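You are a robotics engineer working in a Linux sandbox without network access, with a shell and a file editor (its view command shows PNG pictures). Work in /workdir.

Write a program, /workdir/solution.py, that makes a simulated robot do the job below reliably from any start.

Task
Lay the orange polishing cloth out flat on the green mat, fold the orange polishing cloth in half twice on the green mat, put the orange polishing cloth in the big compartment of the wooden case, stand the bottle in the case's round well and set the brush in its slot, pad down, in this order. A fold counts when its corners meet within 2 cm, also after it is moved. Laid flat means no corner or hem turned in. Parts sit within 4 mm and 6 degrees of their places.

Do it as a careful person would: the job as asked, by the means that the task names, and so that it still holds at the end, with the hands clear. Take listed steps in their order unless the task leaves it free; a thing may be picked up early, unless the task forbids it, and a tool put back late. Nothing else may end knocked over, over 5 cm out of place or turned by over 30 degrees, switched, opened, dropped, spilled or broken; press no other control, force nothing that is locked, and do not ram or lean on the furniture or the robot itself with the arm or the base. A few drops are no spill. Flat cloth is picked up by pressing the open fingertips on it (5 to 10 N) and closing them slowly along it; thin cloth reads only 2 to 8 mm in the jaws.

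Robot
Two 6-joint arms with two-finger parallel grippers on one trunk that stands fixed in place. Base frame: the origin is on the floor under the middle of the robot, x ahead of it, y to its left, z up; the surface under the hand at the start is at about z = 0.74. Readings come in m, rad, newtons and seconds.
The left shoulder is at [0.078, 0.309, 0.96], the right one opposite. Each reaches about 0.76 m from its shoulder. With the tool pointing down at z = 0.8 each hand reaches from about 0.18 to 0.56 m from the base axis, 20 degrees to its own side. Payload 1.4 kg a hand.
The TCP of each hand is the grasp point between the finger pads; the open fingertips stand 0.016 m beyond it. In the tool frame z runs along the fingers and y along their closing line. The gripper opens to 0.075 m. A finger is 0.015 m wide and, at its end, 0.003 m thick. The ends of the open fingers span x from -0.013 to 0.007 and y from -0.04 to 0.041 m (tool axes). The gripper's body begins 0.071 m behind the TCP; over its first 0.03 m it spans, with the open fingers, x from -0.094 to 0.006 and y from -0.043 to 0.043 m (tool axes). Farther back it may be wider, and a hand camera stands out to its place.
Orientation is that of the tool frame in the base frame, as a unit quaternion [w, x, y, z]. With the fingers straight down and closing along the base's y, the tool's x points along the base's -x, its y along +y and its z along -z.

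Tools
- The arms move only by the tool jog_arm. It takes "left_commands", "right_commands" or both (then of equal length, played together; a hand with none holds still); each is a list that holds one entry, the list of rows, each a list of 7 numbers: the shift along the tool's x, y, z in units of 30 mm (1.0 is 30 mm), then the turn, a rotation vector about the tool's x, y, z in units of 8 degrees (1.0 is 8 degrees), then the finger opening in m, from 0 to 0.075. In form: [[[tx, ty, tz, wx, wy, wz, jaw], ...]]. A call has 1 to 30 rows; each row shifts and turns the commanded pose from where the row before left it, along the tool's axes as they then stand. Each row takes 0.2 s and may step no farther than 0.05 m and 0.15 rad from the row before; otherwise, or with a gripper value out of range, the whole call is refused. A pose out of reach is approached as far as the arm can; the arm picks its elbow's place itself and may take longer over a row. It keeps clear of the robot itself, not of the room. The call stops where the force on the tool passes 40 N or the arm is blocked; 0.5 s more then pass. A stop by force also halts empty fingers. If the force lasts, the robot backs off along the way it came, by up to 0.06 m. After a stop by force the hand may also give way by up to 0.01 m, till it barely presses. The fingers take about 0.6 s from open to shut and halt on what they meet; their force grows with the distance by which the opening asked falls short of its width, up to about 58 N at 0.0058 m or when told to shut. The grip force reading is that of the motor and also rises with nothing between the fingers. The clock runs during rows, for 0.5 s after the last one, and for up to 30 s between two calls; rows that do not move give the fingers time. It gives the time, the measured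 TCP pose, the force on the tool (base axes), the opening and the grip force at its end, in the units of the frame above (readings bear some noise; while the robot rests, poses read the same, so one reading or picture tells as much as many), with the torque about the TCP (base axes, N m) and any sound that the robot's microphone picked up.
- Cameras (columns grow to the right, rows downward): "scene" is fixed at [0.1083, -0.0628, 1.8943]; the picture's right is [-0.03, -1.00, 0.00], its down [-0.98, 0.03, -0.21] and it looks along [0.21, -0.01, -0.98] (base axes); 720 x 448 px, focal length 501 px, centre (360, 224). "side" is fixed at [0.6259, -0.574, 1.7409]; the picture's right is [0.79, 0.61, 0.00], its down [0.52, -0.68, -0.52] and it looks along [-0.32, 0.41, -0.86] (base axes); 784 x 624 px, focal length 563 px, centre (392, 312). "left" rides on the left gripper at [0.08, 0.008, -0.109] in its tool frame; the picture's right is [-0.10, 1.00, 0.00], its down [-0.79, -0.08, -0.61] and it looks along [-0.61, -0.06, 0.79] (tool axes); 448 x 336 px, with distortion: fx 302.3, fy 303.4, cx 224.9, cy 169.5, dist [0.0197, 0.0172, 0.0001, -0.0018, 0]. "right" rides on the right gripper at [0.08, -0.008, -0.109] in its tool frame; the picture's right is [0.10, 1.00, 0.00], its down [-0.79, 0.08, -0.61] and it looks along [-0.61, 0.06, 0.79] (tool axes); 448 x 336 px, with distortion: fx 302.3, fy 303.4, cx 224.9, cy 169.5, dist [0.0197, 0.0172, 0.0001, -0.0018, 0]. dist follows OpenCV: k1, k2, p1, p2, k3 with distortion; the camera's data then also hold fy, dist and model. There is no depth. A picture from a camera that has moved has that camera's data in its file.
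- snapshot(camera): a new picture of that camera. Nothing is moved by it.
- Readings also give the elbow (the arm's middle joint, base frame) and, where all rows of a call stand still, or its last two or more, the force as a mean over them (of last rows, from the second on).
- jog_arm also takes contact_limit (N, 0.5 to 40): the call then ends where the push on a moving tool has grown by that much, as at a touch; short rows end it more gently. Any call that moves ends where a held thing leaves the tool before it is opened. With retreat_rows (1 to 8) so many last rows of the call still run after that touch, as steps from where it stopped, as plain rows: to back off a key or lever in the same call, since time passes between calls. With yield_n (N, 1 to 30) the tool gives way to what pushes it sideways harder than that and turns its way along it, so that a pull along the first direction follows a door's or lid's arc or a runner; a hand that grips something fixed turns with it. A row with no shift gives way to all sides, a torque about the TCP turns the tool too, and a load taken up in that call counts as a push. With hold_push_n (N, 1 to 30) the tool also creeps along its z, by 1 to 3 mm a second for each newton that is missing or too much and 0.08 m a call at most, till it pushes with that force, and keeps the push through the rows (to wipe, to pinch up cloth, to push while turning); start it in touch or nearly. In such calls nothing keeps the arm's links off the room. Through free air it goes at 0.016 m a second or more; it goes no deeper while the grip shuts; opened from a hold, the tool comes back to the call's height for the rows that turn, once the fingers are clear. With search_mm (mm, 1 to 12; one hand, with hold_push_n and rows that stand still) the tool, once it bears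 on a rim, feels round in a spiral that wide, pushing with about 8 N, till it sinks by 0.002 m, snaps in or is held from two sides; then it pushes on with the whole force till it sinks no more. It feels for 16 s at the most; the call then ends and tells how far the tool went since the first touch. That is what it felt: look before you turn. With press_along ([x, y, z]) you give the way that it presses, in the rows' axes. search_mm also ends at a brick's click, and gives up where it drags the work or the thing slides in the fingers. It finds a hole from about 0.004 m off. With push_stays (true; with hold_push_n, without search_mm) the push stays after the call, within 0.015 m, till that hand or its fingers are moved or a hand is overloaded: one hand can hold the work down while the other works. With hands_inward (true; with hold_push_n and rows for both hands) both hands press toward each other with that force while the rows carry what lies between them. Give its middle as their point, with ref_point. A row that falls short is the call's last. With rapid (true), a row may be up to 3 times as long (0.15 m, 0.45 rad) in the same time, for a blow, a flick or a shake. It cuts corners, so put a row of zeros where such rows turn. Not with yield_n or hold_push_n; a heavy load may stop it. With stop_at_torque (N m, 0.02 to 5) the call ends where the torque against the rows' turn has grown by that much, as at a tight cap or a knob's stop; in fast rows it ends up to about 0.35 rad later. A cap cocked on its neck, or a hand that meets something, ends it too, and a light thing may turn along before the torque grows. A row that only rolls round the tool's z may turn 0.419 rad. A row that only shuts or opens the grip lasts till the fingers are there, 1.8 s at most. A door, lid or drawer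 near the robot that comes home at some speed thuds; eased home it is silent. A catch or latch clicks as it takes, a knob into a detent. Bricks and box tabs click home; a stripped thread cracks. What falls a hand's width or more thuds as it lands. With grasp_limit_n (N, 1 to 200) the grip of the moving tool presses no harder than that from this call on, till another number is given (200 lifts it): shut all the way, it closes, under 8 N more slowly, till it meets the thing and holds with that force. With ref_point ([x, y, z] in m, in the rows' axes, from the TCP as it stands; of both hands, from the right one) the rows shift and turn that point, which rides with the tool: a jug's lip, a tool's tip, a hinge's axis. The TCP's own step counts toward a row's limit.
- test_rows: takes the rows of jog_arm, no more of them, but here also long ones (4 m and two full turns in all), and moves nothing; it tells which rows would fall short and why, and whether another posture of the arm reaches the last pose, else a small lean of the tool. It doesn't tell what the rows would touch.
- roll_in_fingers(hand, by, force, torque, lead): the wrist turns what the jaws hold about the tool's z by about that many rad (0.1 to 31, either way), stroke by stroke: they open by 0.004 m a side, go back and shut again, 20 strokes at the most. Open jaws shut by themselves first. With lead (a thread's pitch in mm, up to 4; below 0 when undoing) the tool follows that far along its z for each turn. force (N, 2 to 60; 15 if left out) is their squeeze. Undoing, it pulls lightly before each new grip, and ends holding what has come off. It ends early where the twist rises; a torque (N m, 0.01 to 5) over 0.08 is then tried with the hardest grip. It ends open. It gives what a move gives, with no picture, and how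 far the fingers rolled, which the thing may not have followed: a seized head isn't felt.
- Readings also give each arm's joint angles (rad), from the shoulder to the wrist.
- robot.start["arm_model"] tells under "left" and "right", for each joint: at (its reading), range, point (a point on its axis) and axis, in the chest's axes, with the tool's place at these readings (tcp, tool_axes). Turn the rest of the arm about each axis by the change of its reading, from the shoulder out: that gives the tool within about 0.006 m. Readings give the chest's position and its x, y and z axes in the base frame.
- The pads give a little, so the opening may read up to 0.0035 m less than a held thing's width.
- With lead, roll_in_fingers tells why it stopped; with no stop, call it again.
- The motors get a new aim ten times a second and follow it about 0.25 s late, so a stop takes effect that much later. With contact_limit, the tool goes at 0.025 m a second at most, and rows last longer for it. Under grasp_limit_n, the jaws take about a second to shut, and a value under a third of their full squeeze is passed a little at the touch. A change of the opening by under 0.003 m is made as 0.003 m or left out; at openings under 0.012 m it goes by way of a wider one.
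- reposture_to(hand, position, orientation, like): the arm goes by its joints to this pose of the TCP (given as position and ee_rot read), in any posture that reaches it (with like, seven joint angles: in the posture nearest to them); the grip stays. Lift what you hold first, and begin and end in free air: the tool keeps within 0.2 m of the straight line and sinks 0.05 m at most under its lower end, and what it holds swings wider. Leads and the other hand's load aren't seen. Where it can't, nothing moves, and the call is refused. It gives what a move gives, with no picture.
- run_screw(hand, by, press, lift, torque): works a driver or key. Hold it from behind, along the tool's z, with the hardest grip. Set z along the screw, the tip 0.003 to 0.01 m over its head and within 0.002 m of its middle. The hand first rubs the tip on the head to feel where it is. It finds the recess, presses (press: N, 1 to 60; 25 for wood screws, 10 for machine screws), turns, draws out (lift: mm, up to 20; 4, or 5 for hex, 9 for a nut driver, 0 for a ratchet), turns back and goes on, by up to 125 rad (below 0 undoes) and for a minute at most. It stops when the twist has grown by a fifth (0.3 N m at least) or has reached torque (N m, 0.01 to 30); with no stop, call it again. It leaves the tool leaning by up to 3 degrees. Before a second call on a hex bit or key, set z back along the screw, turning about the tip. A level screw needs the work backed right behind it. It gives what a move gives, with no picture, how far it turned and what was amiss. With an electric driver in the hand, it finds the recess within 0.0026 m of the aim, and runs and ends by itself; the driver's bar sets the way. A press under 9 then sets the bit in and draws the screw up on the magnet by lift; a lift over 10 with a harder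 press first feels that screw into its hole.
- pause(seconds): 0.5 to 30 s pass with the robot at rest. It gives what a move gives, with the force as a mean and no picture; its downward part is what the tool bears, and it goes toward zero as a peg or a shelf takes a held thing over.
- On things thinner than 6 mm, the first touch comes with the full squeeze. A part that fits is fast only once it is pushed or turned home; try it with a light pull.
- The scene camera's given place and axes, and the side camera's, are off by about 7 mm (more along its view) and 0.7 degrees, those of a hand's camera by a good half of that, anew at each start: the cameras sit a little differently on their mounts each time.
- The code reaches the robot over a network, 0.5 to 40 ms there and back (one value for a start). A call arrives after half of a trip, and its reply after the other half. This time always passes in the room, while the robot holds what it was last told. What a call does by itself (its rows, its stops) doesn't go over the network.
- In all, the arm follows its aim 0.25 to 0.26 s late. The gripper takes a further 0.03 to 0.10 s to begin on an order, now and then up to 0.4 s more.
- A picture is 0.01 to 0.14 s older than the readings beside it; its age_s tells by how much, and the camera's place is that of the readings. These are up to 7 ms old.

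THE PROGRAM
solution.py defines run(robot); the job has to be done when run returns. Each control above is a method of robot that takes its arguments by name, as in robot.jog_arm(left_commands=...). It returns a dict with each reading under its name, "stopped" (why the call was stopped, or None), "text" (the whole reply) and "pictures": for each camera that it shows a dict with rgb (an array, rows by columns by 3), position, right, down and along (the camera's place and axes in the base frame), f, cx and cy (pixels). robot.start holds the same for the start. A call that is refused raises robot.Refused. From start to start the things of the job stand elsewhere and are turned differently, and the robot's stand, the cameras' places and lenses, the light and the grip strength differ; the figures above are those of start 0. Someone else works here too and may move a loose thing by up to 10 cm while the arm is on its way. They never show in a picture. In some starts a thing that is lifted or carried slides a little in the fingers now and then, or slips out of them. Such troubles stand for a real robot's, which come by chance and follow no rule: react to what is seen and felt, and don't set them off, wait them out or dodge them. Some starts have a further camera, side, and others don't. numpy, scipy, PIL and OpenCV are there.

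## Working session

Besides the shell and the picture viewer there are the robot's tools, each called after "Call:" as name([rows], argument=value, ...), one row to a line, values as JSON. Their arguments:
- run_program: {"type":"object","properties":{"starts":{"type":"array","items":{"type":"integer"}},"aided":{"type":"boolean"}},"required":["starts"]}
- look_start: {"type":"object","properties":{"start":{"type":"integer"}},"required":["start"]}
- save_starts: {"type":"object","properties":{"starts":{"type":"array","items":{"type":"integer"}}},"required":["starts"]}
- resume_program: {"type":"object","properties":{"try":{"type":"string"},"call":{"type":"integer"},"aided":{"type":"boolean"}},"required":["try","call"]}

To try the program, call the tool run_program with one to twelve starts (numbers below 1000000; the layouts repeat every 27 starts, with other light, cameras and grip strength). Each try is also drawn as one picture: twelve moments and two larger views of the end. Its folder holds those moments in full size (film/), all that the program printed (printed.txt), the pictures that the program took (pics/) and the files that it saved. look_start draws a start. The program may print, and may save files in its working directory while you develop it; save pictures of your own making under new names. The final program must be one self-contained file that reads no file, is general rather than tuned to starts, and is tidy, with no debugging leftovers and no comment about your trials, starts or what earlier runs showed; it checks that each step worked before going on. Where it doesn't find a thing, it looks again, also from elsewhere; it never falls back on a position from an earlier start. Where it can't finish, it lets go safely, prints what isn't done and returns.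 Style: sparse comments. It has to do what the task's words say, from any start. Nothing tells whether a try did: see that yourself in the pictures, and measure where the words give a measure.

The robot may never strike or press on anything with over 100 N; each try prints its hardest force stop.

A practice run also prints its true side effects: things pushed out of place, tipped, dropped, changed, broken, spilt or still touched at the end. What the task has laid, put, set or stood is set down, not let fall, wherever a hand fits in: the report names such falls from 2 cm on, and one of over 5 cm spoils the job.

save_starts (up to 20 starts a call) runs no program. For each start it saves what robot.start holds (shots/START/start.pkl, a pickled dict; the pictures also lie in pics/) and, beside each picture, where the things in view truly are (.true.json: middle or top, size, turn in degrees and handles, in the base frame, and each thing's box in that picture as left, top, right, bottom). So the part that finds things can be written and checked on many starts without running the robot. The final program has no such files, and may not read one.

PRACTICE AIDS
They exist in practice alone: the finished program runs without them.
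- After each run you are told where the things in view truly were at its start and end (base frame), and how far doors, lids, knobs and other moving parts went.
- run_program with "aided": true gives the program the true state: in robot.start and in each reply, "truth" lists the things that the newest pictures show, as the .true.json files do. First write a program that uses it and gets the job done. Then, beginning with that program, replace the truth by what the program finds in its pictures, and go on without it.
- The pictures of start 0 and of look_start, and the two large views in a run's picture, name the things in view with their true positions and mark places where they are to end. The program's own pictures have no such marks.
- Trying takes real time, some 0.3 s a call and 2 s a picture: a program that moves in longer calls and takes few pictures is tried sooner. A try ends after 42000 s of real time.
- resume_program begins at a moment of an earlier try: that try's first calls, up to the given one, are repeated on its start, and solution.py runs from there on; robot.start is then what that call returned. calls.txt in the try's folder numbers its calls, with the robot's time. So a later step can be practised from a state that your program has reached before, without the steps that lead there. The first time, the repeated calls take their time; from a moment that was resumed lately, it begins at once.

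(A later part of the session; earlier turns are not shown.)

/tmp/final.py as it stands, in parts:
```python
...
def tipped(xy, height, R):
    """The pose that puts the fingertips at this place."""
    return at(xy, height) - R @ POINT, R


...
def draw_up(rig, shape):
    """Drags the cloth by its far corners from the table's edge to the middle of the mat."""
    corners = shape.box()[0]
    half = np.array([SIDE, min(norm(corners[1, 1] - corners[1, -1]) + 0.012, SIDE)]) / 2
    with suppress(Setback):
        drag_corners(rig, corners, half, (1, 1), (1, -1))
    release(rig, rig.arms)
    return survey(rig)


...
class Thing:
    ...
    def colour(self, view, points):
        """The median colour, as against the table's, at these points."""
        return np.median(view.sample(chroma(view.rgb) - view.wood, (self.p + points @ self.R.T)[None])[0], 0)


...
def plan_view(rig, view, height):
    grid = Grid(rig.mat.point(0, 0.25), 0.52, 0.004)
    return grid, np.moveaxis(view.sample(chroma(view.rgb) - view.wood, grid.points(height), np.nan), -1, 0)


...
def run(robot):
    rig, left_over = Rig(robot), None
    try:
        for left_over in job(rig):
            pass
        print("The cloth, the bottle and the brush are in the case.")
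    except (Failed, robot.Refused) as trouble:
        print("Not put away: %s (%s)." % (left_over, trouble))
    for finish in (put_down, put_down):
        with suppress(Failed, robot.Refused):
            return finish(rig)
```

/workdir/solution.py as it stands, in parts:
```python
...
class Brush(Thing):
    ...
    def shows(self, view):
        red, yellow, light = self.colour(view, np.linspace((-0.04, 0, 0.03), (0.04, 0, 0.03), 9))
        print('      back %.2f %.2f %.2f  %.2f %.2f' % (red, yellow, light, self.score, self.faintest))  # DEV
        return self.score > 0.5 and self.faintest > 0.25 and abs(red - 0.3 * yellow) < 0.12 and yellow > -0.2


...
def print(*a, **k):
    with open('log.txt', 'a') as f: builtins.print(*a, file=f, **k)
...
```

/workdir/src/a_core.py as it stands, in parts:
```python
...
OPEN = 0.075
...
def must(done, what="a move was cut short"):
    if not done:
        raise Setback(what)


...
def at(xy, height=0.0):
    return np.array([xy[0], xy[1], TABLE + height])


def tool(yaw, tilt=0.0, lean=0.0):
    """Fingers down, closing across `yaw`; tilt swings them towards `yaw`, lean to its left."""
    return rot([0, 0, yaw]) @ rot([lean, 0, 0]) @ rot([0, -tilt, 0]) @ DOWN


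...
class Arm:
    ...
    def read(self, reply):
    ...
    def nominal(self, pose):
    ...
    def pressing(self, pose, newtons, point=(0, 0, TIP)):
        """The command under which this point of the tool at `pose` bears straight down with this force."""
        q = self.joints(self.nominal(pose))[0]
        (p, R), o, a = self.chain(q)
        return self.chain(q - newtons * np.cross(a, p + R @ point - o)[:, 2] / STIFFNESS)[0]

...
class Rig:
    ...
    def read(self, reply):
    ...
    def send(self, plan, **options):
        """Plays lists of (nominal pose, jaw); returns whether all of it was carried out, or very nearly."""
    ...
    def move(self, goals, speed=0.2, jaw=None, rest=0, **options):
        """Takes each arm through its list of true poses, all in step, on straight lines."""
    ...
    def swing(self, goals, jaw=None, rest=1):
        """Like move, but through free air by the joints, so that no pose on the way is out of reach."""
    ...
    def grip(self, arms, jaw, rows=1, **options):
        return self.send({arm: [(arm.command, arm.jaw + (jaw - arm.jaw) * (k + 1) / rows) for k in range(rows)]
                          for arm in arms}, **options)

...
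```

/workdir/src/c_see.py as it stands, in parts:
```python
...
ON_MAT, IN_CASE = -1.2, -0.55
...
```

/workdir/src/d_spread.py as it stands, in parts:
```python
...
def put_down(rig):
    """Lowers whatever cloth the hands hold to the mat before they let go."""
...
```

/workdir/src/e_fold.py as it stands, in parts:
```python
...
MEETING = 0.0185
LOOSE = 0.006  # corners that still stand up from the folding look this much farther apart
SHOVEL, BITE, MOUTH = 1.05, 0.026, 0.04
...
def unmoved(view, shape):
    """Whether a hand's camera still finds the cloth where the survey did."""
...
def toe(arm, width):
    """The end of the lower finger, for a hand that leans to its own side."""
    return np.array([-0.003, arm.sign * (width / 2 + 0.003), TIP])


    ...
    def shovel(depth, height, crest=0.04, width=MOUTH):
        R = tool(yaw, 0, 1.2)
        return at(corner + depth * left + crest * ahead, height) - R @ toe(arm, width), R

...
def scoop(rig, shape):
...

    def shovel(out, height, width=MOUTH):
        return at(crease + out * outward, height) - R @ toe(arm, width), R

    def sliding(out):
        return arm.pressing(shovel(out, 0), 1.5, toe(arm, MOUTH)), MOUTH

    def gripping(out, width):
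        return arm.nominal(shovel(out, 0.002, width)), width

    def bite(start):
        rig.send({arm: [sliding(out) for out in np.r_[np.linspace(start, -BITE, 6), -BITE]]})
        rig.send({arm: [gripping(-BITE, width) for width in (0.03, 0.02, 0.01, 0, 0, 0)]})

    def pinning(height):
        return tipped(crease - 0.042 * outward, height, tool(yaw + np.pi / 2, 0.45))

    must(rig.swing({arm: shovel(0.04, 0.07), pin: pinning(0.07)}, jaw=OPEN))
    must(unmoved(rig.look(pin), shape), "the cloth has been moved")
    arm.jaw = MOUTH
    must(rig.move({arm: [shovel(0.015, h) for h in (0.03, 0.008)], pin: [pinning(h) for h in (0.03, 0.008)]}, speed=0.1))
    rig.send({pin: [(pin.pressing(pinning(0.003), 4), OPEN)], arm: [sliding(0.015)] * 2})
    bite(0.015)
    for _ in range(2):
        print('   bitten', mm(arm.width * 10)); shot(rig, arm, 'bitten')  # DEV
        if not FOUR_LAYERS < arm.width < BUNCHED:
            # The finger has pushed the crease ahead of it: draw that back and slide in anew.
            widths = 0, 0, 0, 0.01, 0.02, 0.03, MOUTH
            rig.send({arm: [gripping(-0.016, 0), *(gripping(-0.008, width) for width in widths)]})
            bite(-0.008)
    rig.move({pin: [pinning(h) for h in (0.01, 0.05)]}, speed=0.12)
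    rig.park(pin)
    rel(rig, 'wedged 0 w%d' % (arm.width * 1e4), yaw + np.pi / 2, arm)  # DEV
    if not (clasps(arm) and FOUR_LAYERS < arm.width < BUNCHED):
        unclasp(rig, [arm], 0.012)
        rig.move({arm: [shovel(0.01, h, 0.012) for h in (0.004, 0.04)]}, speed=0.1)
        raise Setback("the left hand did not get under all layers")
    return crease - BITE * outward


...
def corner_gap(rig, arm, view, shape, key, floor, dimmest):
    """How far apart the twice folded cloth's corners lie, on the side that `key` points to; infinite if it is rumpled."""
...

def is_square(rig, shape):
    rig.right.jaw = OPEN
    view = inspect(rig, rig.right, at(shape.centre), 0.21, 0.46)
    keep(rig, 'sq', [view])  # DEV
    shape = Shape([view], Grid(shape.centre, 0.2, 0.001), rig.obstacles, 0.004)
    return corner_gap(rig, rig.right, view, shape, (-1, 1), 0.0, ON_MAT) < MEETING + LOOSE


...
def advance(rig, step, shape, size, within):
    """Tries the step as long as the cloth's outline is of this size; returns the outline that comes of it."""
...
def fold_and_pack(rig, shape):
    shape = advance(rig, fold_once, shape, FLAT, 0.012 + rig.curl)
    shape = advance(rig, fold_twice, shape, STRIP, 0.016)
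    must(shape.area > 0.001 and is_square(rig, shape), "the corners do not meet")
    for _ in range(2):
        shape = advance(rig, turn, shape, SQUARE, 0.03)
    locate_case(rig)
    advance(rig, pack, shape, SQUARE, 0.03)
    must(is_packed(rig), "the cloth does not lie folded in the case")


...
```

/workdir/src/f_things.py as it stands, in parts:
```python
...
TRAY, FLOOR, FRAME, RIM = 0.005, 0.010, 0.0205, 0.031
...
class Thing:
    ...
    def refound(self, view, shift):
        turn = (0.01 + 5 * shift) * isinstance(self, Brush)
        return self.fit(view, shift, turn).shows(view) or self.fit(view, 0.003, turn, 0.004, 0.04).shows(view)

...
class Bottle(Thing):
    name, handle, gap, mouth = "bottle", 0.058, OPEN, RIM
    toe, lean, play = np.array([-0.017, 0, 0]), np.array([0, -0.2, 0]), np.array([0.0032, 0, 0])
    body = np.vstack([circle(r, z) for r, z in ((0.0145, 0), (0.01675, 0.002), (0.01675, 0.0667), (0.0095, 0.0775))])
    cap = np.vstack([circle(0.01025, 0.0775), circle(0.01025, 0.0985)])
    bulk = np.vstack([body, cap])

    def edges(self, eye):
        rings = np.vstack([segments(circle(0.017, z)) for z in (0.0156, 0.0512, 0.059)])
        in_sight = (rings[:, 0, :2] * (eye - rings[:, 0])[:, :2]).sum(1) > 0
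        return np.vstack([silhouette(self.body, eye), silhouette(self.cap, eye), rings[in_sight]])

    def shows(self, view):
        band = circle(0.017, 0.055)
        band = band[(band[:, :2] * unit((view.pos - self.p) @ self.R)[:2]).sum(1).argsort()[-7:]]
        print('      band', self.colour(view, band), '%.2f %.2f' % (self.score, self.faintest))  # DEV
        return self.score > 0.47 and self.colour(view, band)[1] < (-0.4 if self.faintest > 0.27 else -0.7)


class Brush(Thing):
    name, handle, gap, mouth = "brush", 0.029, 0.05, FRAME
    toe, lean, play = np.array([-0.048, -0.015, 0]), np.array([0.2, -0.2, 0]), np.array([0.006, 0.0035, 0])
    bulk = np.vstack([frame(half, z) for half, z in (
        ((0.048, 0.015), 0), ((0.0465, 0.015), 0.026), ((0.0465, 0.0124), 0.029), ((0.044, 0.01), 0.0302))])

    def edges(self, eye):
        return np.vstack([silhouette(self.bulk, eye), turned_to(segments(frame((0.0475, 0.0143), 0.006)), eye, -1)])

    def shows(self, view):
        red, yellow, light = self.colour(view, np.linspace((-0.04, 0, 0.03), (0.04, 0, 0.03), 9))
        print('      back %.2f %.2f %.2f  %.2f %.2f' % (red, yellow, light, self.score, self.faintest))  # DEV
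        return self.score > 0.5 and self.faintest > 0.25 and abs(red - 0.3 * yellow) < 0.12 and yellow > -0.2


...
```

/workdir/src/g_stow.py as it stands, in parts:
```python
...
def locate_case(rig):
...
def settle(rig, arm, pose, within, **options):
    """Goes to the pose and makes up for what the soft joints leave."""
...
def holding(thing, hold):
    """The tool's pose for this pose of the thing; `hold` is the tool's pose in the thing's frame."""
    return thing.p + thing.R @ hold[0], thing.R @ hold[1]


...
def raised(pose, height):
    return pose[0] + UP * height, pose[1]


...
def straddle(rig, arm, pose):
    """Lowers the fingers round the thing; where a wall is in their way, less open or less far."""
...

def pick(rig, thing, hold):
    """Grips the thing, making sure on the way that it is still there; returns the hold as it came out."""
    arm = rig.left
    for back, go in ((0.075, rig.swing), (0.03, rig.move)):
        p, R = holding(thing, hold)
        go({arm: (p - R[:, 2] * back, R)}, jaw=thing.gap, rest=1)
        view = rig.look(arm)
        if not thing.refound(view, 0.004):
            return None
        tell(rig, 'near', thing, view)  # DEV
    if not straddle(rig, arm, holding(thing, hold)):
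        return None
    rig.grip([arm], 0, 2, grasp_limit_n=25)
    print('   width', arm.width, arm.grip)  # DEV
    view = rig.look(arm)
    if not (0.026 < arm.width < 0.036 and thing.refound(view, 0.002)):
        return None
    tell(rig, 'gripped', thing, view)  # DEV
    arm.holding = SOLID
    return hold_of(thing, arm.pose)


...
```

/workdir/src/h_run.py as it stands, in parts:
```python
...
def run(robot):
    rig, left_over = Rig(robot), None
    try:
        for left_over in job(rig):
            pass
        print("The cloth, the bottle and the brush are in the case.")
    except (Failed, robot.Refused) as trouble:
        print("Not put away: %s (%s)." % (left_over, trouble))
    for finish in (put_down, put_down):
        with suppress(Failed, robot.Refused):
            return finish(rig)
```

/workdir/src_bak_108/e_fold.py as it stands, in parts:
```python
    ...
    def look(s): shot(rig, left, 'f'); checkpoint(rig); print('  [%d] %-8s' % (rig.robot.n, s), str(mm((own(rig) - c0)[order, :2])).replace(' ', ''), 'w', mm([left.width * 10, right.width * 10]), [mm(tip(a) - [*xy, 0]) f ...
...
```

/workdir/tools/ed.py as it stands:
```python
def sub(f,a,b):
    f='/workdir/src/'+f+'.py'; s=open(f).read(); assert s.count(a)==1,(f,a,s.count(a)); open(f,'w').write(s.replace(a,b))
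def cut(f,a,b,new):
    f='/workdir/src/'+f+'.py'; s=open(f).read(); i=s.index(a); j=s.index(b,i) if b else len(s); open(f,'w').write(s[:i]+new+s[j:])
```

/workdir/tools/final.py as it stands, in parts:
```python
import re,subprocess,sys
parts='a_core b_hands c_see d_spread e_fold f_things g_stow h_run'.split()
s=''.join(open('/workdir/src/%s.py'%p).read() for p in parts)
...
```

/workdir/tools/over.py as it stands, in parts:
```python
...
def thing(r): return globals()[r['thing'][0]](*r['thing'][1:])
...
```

View /workdir/view/t.png

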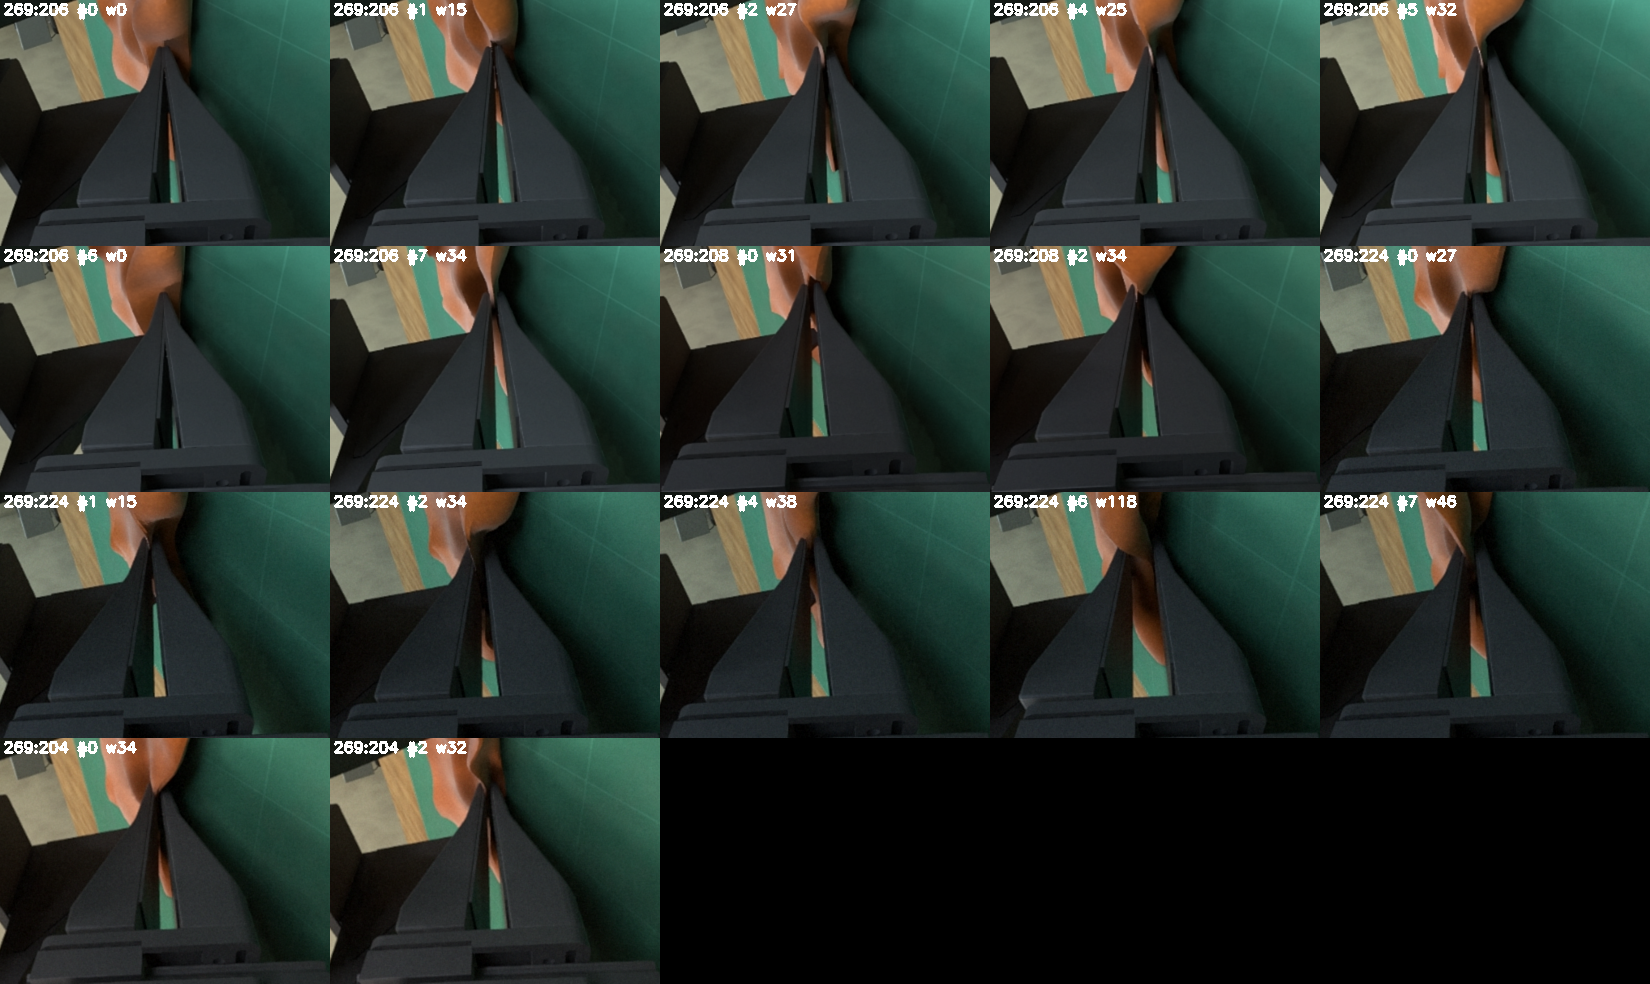

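```bash
cd /workdir && for r in 265 266 268 269; do echo "== $r"; for d in runs/${r}_*; do grep -E 'wedged|\] bay|  inbay \[' $d/log.txt | sed 's/ b \[.*//; s/  */ /g; s/^ \[[0-9]*\]//' | awk -v s=${d##*start} '/wedged/{w=$0} / bay /{b=$0; getline; print s, w, b, $0}'; done; done | sed 's/wedged 0//' | cut -c1-150
```

```text
== 265
== 266
162   w31 7/9 [[0,2,1],[-2,-1,1],[5,0,7]]  bay 34/34 [[0,1,0],[27,-4,1],[33,-6,6]]  inbay [76, 80]
163   w27 6/6 [[2,2,0],[-1,-1,3],[5,-3,2]]  bay 5/5 [[1,2,1],[0,-1,4],[4,-2,3]]  inbay [78, 77]
164   w31 9/9 [[-3,4,3],[5,-1,2],[5,0,3]]  bay 33/33 [[-2,3,3],[28,-2,0],[31,0,1]]  inbay [83, 84]
167   w35 11/12 [[-6,0,0],[-11,-2,5],[-8,0,6]]  bay 6/9 [[-3,0,0],[-5,-4,6],[-3,-2,6]]  inbay [79, 79]
168   w32 12/13 [[-3,-1,0],[-1,-2,1],[9,-5,5]]  bay 24/25 [[15,-5,0],[17,-3,2],[24,-4,5]]  inbay [79, 74]
170   w33 13/13 [[3,0,1],[-8,7,3],[-4,6,8]]  bay 10/11 [[1,0,1],[-5,6,1],[-5,8,5]]  inbay [74, 78]
171   w30 9/9 [[-2,1,0],[-1,5,1],[7,2,3]]  bay 30/30 [[24,-4,-4],[25,-1,-3],[30,-1,1]]  inbay [85, 82]
174   w30 13/13 [[2,-1,0],[4,-7,4],[12,-6,0]]  bay 32/32 [[18,-13,-10],[22,-14,-3],[28,-15,-5]]  inbay [83, 75]
176   w36 8/14 [[-6,2,4],[-7,3,5],[0,4,13]]  bay 6/13 [[-3,1,5],[-4,1,6],[2,2,13]]  inbay [77, 78]
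178   w40 7/9 [[-3,1,0],[-6,2,0],[-3,-4,6]]  bay 3/5 [[-1,1,1],[-1,-1,2],[-1,-2,5]]  inbay [75, 78]
== 268
193   w40 17/17 [[-4,4,2],[2,-8,0],[6,-10,2]]  bay 11/12 [[-2,4,2],[0,-7,0],[1,-7,4]]  inbay [76, 66]
202   w35 9/14 [[-3,0,3],[-3,-9,2],[2,-8,11]]  bay 8/12 [[-2,0,3],[-2,-8,3],[1,-7,10]]  inbay [85, 79]
204   w28 5/5 [[-2,0,0],[-5,-1,1],[0,-1,2]]  bay 3/4 [[-2,1,1],[-3,-1,2],[-1,0,3]]  inbay [81, 80]
206   w38 7/12 [[-3,5,0],[-7,0,0],[-3,-1,10]]  bay 5/7 [[0,4,1],[-2,-1,0],[0,-1,6]]  inbay [81, 79]
207   w31 9/15 [[-2,3,1],[-6,7,4],[-1,8,13]]  bay 5/14 [[0,1,0],[-2,4,3],[1,5,13]]  inbay [74, 73]
208   w39 11/18 [[5,1,1],[-3,8,3],[5,5,17]]  bay 9/12 [[3,2,1],[-4,8,1],[-1,8,9]]  inbay [71, 71]
209   w38 13/13 [[2,4,1],[-11,2,1],[-4,7,3]]  bay 8/8 [[2,4,1],[-5,0,2],[1,3,3]]  inbay [80, 79]
215   w37 7/16 [[-7,2,0],[-6,-2,13],[-6,-3,14]]  bay 6/14 [[-4,0,1],[-3,-5,12],[-5,-4,13]]  inbay [81, 71]
221   w25 12/15 [[-1,2,4],[-2,12,5],[6,11,9]]  bay 24/25 [[4,0,6],[15,11,5],[22,9,8]]  inbay [77, 82]
224   w27 11/13 [[-3,0,1],[6,-7,8],[3,-5,10]]  bay 16/23 [[-3,0,6],[13,2,19],[9,6,17]]  inbay [88, 78]
224   w23 15/15 [[-1,2,2],[0,-2,8],[12,-5,3]]  bay 24/24 [[9,-1,-3],[12,-7,-1],[22,-10,-4]]  inbay [77, 86]
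224   w23 11/17 [[-3,1,3],[1,-1,3],[7,-3,15]]  bay 31/33 [[11,-7,5],[16,-8,6],[26,-16,12]]  inbay [80, 82]
228   w30 11/11 [[-9,0,1],[-5,4,2],[-1,7,3]]  bay 9/10 [[-5,0,1],[-4,4,2],[-2,9,3]]  inbay [79, 73]
== 269
193   w34 22/22 [[-1,0,2],[-20,10,1],[-15,13,6]]  bay 15/15 [[-1,0,3],[-10,11,3],[-6,13,5]]  inbay [79, 68]
202   w32 15/16 [[1,-2,0],[2,-6,4],[14,-7,3]]  bay 17/17 [[6,-2,0],[7,-2,3],[17,-2,3]]  inbay [67, 66]
204   w34 20/20 [[3,-1,0],[-8,6,6],[10,-2,1]]  bay 28/29 [[2,-1,0],[-4,6,5],[18,-12,0]]  inbay [79, 75]
204   w30 9/11 [[-4,1,1],[-1,3,2],[5,1,8]]  bay 26/27 [[17,-5,0],[19,-3,2],[25,-6,8]]  inbay [77, 82]
206   w30 37/38 [[0,-5,0],[21,-2,11],[35,-12,6]]  bay 36/37 [[0,-3,1],[29,0,11],[35,-9,6]]  inbay [77, 75]
206   w34 12/12 [[-2,3,1],[-3,-5,0],[6,-6,0]]  bay 9/9 [[0,3,0],[0,-6,-1],[3,-6,0]]  inbay [73, 69]
207   w36 8/10 [[-2,0,1],[-2,-8,6],[2,-6,5]]  bay 8/11 [[-1,0,1],[-2,-8,7],[1,-6,6]]  inbay [74, 85]
208   w34 10/12 [[-3,0,1],[-2,8,2],[6,3,8]]  bay 9/11 [[-1,-3,3],[0,3,3],[7,-3,8]]  inbay [70, 83]
215   w35 7/10 [[0,1,1],[-6,-2,5],[-5,-2,9]]  bay 4/9 [[0,2,1],[-1,-2,7],[0,-1,9]]  inbay [70, 67]
216   w28 15/18 [[-5,1,0],[1,0,1],[10,3,9]]  bay 9/13 [[-2,1,1],[0,-1,1],[6,5,11]]  inbay [69, 68]
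221   w31 15/15 [[0,2,1],[-14,5,1],[-11,3,1]]  bay 10/10 [[3,1,2],[-7,2,5],[-6,0,5]]  inbay [73, 77]
224   w34 18/18 [[2,-1,0],[5,3,0],[18,0,1]]  bay 20/20 [[7,-3,-4],[11,-1,-3],[20,-2,-2]]  inbay [69, 72]
224   w46 24/26 [[2,1,1],[-1,-4,1],[18,-15,10]]  bay 15/18 [[4,2,1],[1,10,3],[14,5,10]]  inbay [70, 75]
228   w33 14/15 [[-3,-1,1],[-1,12,3],[3,12,5]]  bay 14/15 [[-2,-2,1],[-2,11,3],[0,12,5]]  inbay [70, 80]grep: runs/265_start135/log.txt: No such file or directory
grep: runs/265_start136/log.txt: No such file or directory
grep: runs/265_start137/log.txt: No such file or directory
grep: runs/265_start139/log.txt: No such file or directory
grep: runs/265_start140/log.txt: No such file or directory
grep: runs/265_start141/log.txt: No such file or directory
grep: runs/265_start143/log.txt: No such file or directory
grep: runs/265_start144/log.txt: No such file or directory
grep: runs/265_start149/log.txt: No such file or directory
grep: runs/265_start150/log.txt: No such file or directory
grep: runs/265_start151/log.txt: No such file or directory
grep: runs/265_start156/log.txt: No such file or directory
```

```bash
cd /workdir && python3 - <<'E'
exec(open('tools/ed.py').read())
s=open('src/e_fold.py').read()
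a=s.index("    def shovel(out, height, width=MOUTH):\n        return at(crease")
b=s.index("    rig.move({pin: [pinning(h) for h in (0.01, 0.05)]}")
s=s[:a]+'''    def shovel(out, height, width=MOUTH):
        return at(crease + out * outward, height) - R @ toe(arm, width), R

    def pinning(height):
        return tipped(crease - 0.042 * outward, height, tool(yaw + np.pi / 2, 0.45))

    must(rig.swing({arm: shovel(0.04, 0.07), pin: pinning(0.07)}, jaw=OPEN))
    must(unmoved(rig.look(pin), shape), "the cloth has been moved")
    arm.jaw = MOUTH
    must(rig.move({arm: [shovel(0.015, h) for h in (0.03, 0.008)], pin: [pinning(h) for h in (0.03, 0.008)]}, speed=0.1))
    rig.send({pin: [(pin.pressing(pinning(0.003), 4), OPEN)],
              arm: [(arm.pressing(shovel(out, 0), 1.5, toe(arm, MOUTH)), MOUTH)
                    for out in np.r_[0.015, 0.015, np.linspace(0.015, -BITE, 6), -BITE]]})
    rig.send({arm: [(arm.nominal(shovel(-BITE, 0.002, width)), width) for width in (0.03, 0.02, 0.01, 0, 0, 0)]})
'''+s[b:]
open('src/e_fold.py','w').write(s)
sub('e_fold', '''def is_square(rig, shape):
''', '''def gap_on_mat(rig, shape, key):
    must(shape.area > 0.001, "the cloth has been moved")
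''')
sub('e_fold', '''    return corner_gap(rig, rig.right, view, shape, (-1, 1), 0.0, ON_MAT) < MEETING + LOOSE
''', '''    return corner_gap(rig, rig.right, view, shape, key, 0.0, ON_MAT)
''')
sub('e_fold', '''    must(shape.area > 0.001 and is_square(rig, shape), "the corners do not meet")
''', '''    gap = gap_on_mat(rig, shape, (-1, 1))
    must(gap < MEETING + LOOSE, "the corners do not meet")
''')
sub('e_fold', '''    locate_case(rig)
    advance(rig, pack''', '''    must(gap < MEETING or gap_on_mat(rig, shape, (1, -1)) < MEETING + 0.001, "the corners do not meet")
    locate_case(rig)
    advance(rig, pack''')
sub('g_stow', '''def pick(rig, thing, hold):''', '''def clutch(rig, arm, pose, width):
    """Shuts the fingers on a thing of this width; if they have taken a wall with it, once more above that."""
    rig.grip([arm], 0, 2, grasp_limit_n=25)
    if 0.002 < arm.width - width < 0.012:
        rig.grip([arm], arm.width + 0.006, 2)
        settle(rig, arm, raised(pose, 0.012), 0.0015, speed=0.06)
        rig.grip([arm], 0, 2)
    return abs(arm.width - width) < 0.002


def pick(rig, thing, hold):''')
sub('g_stow', '''    if not straddle(rig, arm, holding(thing, hold)):
        return None
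    rig.grip([arm], 0, 2, grasp_limit_n=25)
''', '''    pose = holding(thing, hold)
    if not (straddle(rig, arm, pose) and clutch(rig, arm, pose, thing.width)):
        return None
''')
sub('g_stow', '''    if not (0.026 < arm.width < 0.036 and thing.refound(view, 0.002)):''', '''    if not thing.refound(view, 0.002):''')
sub('f_things', '''    name, handle, gap, mouth = "bottle", 0.058, OPEN, RIM''', '''    name, handle, width, gap, mouth = "bottle", 0.058, 0.032, OPEN, RIM''')
sub('f_things', '''    name, handle, gap, mouth = "brush", 0.029, 0.05, FRAME''', '''    name, handle, width, gap, mouth = "brush", 0.029, 0.0294, 0.05, FRAME''')
sub('h_run', '''    for finish in (put_down, put_down):
        with suppress(Failed, robot.Refused):
            return finish(rig)''', '''    for _ in range(2):
        with suppress(Failed, robot.Refused):
            return put_down(rig)''')
E
grep -n "is_square" src/[a-h]_*.py; sed -n '/^def fold_and_pack/,/^def put_cloth/p' src/e_fold.py; sed -n '/^def spread(/,$p' src/d_spread.py | grep -v "# DEV"; grep -n "^def put_down" -A22 src/*_*.py | grep -v "# DEV" | head -40; sed -n '/^def find_case/,/^def find_brush/p' src/f_things.py
```

```text
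def fold_and_pack(rig, shape):
    shape = advance(rig, fold_once, shape, FLAT, 0.012 + rig.curl)
    shape = advance(rig, fold_twice, shape, STRIP, 0.016)
    gap = gap_on_mat(rig, shape, (-1, 1))
    must(gap < MEETING + LOOSE, "the corners do not meet")
    for _ in range(2):
        shape = advance(rig, turn, shape, SQUARE, 0.03)
    must(gap < MEETING or gap_on_mat(rig, shape, (1, -1)) < MEETING + 0.001, "the corners do not meet")
    locate_case(rig)
    advance(rig, pack, shape, SQUARE, 0.03)
    must(is_packed(rig), "the cloth does not lie folded in the case")


def put_cloth_away(rig):
def spread(rig, layered):
    """Works the cloth open till it lies flat. Flaps that are tucked under come on top as it is turned over."""
    tried, relays, trails = [], 0, 0
    while rig.time < PATIENCE:
        try:
            holder = next((arm for arm in rig.arms if arm.holding), None)
            if holder and trails < 3:
                release(rig, [rig.other(holder)])
                relays, trails = 0, trails + 1
                layered = not take_tail(rig, holder)
                if not layered:
                    open_out(rig, holder)
            put_down(rig)
            trails, shape = 0, search(rig)
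            if shape is None:
                continue
            local = rig.mat.local(shape.ring)
            if local[:, 0].min() < rig.edge + 0.008 and np.abs(local[:, 1]).max() < 0.25:
                shape = draw_up(rig, shape)
                must(shape.area > 0.001, "the cloth is hidden")
            if shape.area > 0.6 * layered * SIDE ** 2 and norm(shape.centre - rig.mat.centre) < 0.17:
                shape = smooth(rig, shape)
            if is_flat(rig, shape):
                return shape
            if shape.misfit(FLAT, 0.02)[2] < 0.009:
                rig.curl = min(rig.curl + 0.003, 0.012)
            if shape.area > 0.53 * SIDE ** 2 and relays < 4:
                relays += 1
                relay(rig, shape, relays % 2 == 0)
            elif not (layered and take_top(rig, rig.arms[::-1], shape.deepest())):
                release(rig, rig.arms)
                layered = not first_hold(rig, survey(rig) if layered else shape, tried)
        except Setback as setback:
            print("Trying again:", setback)
    raise Failed("the cloth would not lie flat")
src/d_spread.py:114:def put_down(rig):
src/d_spread.py-115-    """Lowers whatever cloth the hands hold to the mat before they let go."""
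src/d_spread.py-116-    arms = [arm for arm in rig.arms if arm.holding]
src/d_spread.py-117-    if arms:
src/d_spread.py-118-        middle = np.mean([tip(arm)[:2] for arm in arms], 0)
src/d_spread.py-119-        shift = rig.mat.point(*np.clip(rig.mat.local(middle), (-0.08, -0.3), (0.1, 0.08))) - middle
src/d_spread.py-120-        carry(rig, {arm: [[*(tip(arm)[:2] + shift), height, facing(arm.aim[1])] for height in (tip(arm)[2], 0.015)]
src/d_spread.py-121-                    for arm in arms})
src/d_spread.py-122-    release(rig, rig.arms)
src/d_spread.py-123-
src/d_spread.py-124-
src/d_spread.py-125-def trail(rig, arm, length):
src/d_spread.py-126-    """Lets the cloth hang from one hand and draws it out on the table, its tail towards the other arm."""
src/d_spread.py-127-    mat, s = rig.mat, arm.sign
src/d_spread.py-128-    start = mat.point(-0.09, -0.12 * s + (s < 0) * 0.03)
src/d_spread.py-129-    start[1] = np.clip(start[1], -0.18, 0.06)
src/d_spread.py-130-    along = unit([np.interp(mat.centre[0], (0.5, 0.575), (0.42, 0.42 if s > 0 else 0.1)), 0.9 * s])
src/d_spread.py-131-    yaw = heading(-along) - arm.body
src/d_spread.py-132-    carry(rig, {arm: [[*(tip(arm)[:2] + start) / 2, 0.28, yaw], [*start, 0.35, yaw]]}, rest=1)
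src/d_spread.py-133-    shake(rig, [arm], (0, 0, -0.08))
src/d_spread.py-134-    carry(rig, {arm: [[*(start + along * 0.12), length - 0.04, yaw],
src/d_spread.py-135-                      [*(start + along * (length + 0.07)), 0.035 + 0.015 * s, yaw]]}, speed=0.15, least=0.45, skew=0.6)
src/d_spread.py-136-
def find_case(rig, views):
    found = []
    for view in views:
        grid, (red, yellow, light) = plan_view(rig, view, FRAME)
        felt = (light < -0.55) & (red > -0.4) | (red > 0.15)
        found += [Case(at(xy), rot([0, 0, yaw + flip])).fit(view, 0.005, 0.03) for flip in (0, np.pi)
                  for xy, yaw, fill in patches(grid, felt, (0.182, 0.242), 0.016, 2) if fill > 0.35]
    found = [c for c in found if c.cover > 0.7 and c.score > (0.27 if rig.case and c.R[0] @ rig.case.R[0] > 0.7 else 0.37)]
    return max(found, key=lambda c: c.score, default=None)


def find_brush(rig, view):
```

```bash
cd /workdir && grep -n "^class Failed" -B2 -A14 src/a_core.py && grep -n "yellow, light) = plan_view\|red, yellow, light = self.colour" src/f_things.py
```

```text
19-
20-
21:class Failed(Exception):
22-    pass
23-
24-
25-class Setback(Failed):
26-    """A step went wrong in a way that another try may mend."""
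27-
28-
29-def must(done, what="a move was cut short"):
30-    if not done:
31-        raise Setback(what)
32-
33-
34-# ---------------------------------------------------------------- geometry
35-
141:        red, yellow, light = self.colour(view, np.linspace((-0.04, 0, 0.03), (0.04, 0, 0.03), 9))
176:        grid, (red, yellow, light) = plan_view(rig, view, FRAME)
185:    grid, (red, yellow, light) = plan_view(rig, view, 0.03)
193:    grid, (red, yellow, light) = plan_view(rig, view, 0.062)
```

```bash
cd /workdir && python3 - <<'E'
exec(open('tools/ed.py').read())
sub('a_core', '''def must(done, what''', '''UNCLEAR = ValueError, IndexError, cv2.error  # what comes of measuring in a picture that shows nothing of use


def must(done, what''')
sub('d_spread', '''        except Setback as setback:
            print("Trying again:"''', '''        except (Setback, *UNCLEAR) as setback:
            print("Trying again:"''')
sub('e_fold', '''        except Setback as setback:
            print("Spreading''', '''        except (Setback, *UNCLEAR) as setback:
            print("Spreading''')
sub('e_fold', '''            with suppress(Setback):
                fetch''', '''            with suppress(Setback, *UNCLEAR):
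                fetch''')
sub('h_run', '''    except (Failed, robot.Refused) as trouble''', '''    except (Failed, robot.Refused, *UNCLEAR) as trouble''')
sub('f_things', '''        red, yellow, light = self.colour(view, np.lin''', '''        red, yellow, _ = self.colour(view, np.lin''')
sub('f_things', '''(red, yellow, light, self.score''', '''(red, yellow, _, self.score''')
sub('f_things', '''grid, (red, yellow, light) = plan_view(rig, view, FRAME)''', '''grid, (red, _, light) = plan_view(rig, view, FRAME)''')
E
python3 tools/final.py && python3 -c "
import importlib.util
s=importlib.util.spec_from_file_location('s','solution.py');m=importlib.util.module_from_spec(s);s.loader.exec_module(m);print('ok')" && grep -n "DEV\|truth\|open(\|pickle" solution.py; grep -n "print(" solution.py; cp solution.py final_270.py; cp -r src src_bak_270
```

```text
unused: []
2379 lines; long: [] False
ok
1523:            print("Trying again:", setback)
1902:            print("Spreading the cloth anew:", setback)
2374:        print("The cloth, the bottle and the brush are in the case.")
2376:        print("Not put away: %s (%s)." % (left_over, trouble))
```

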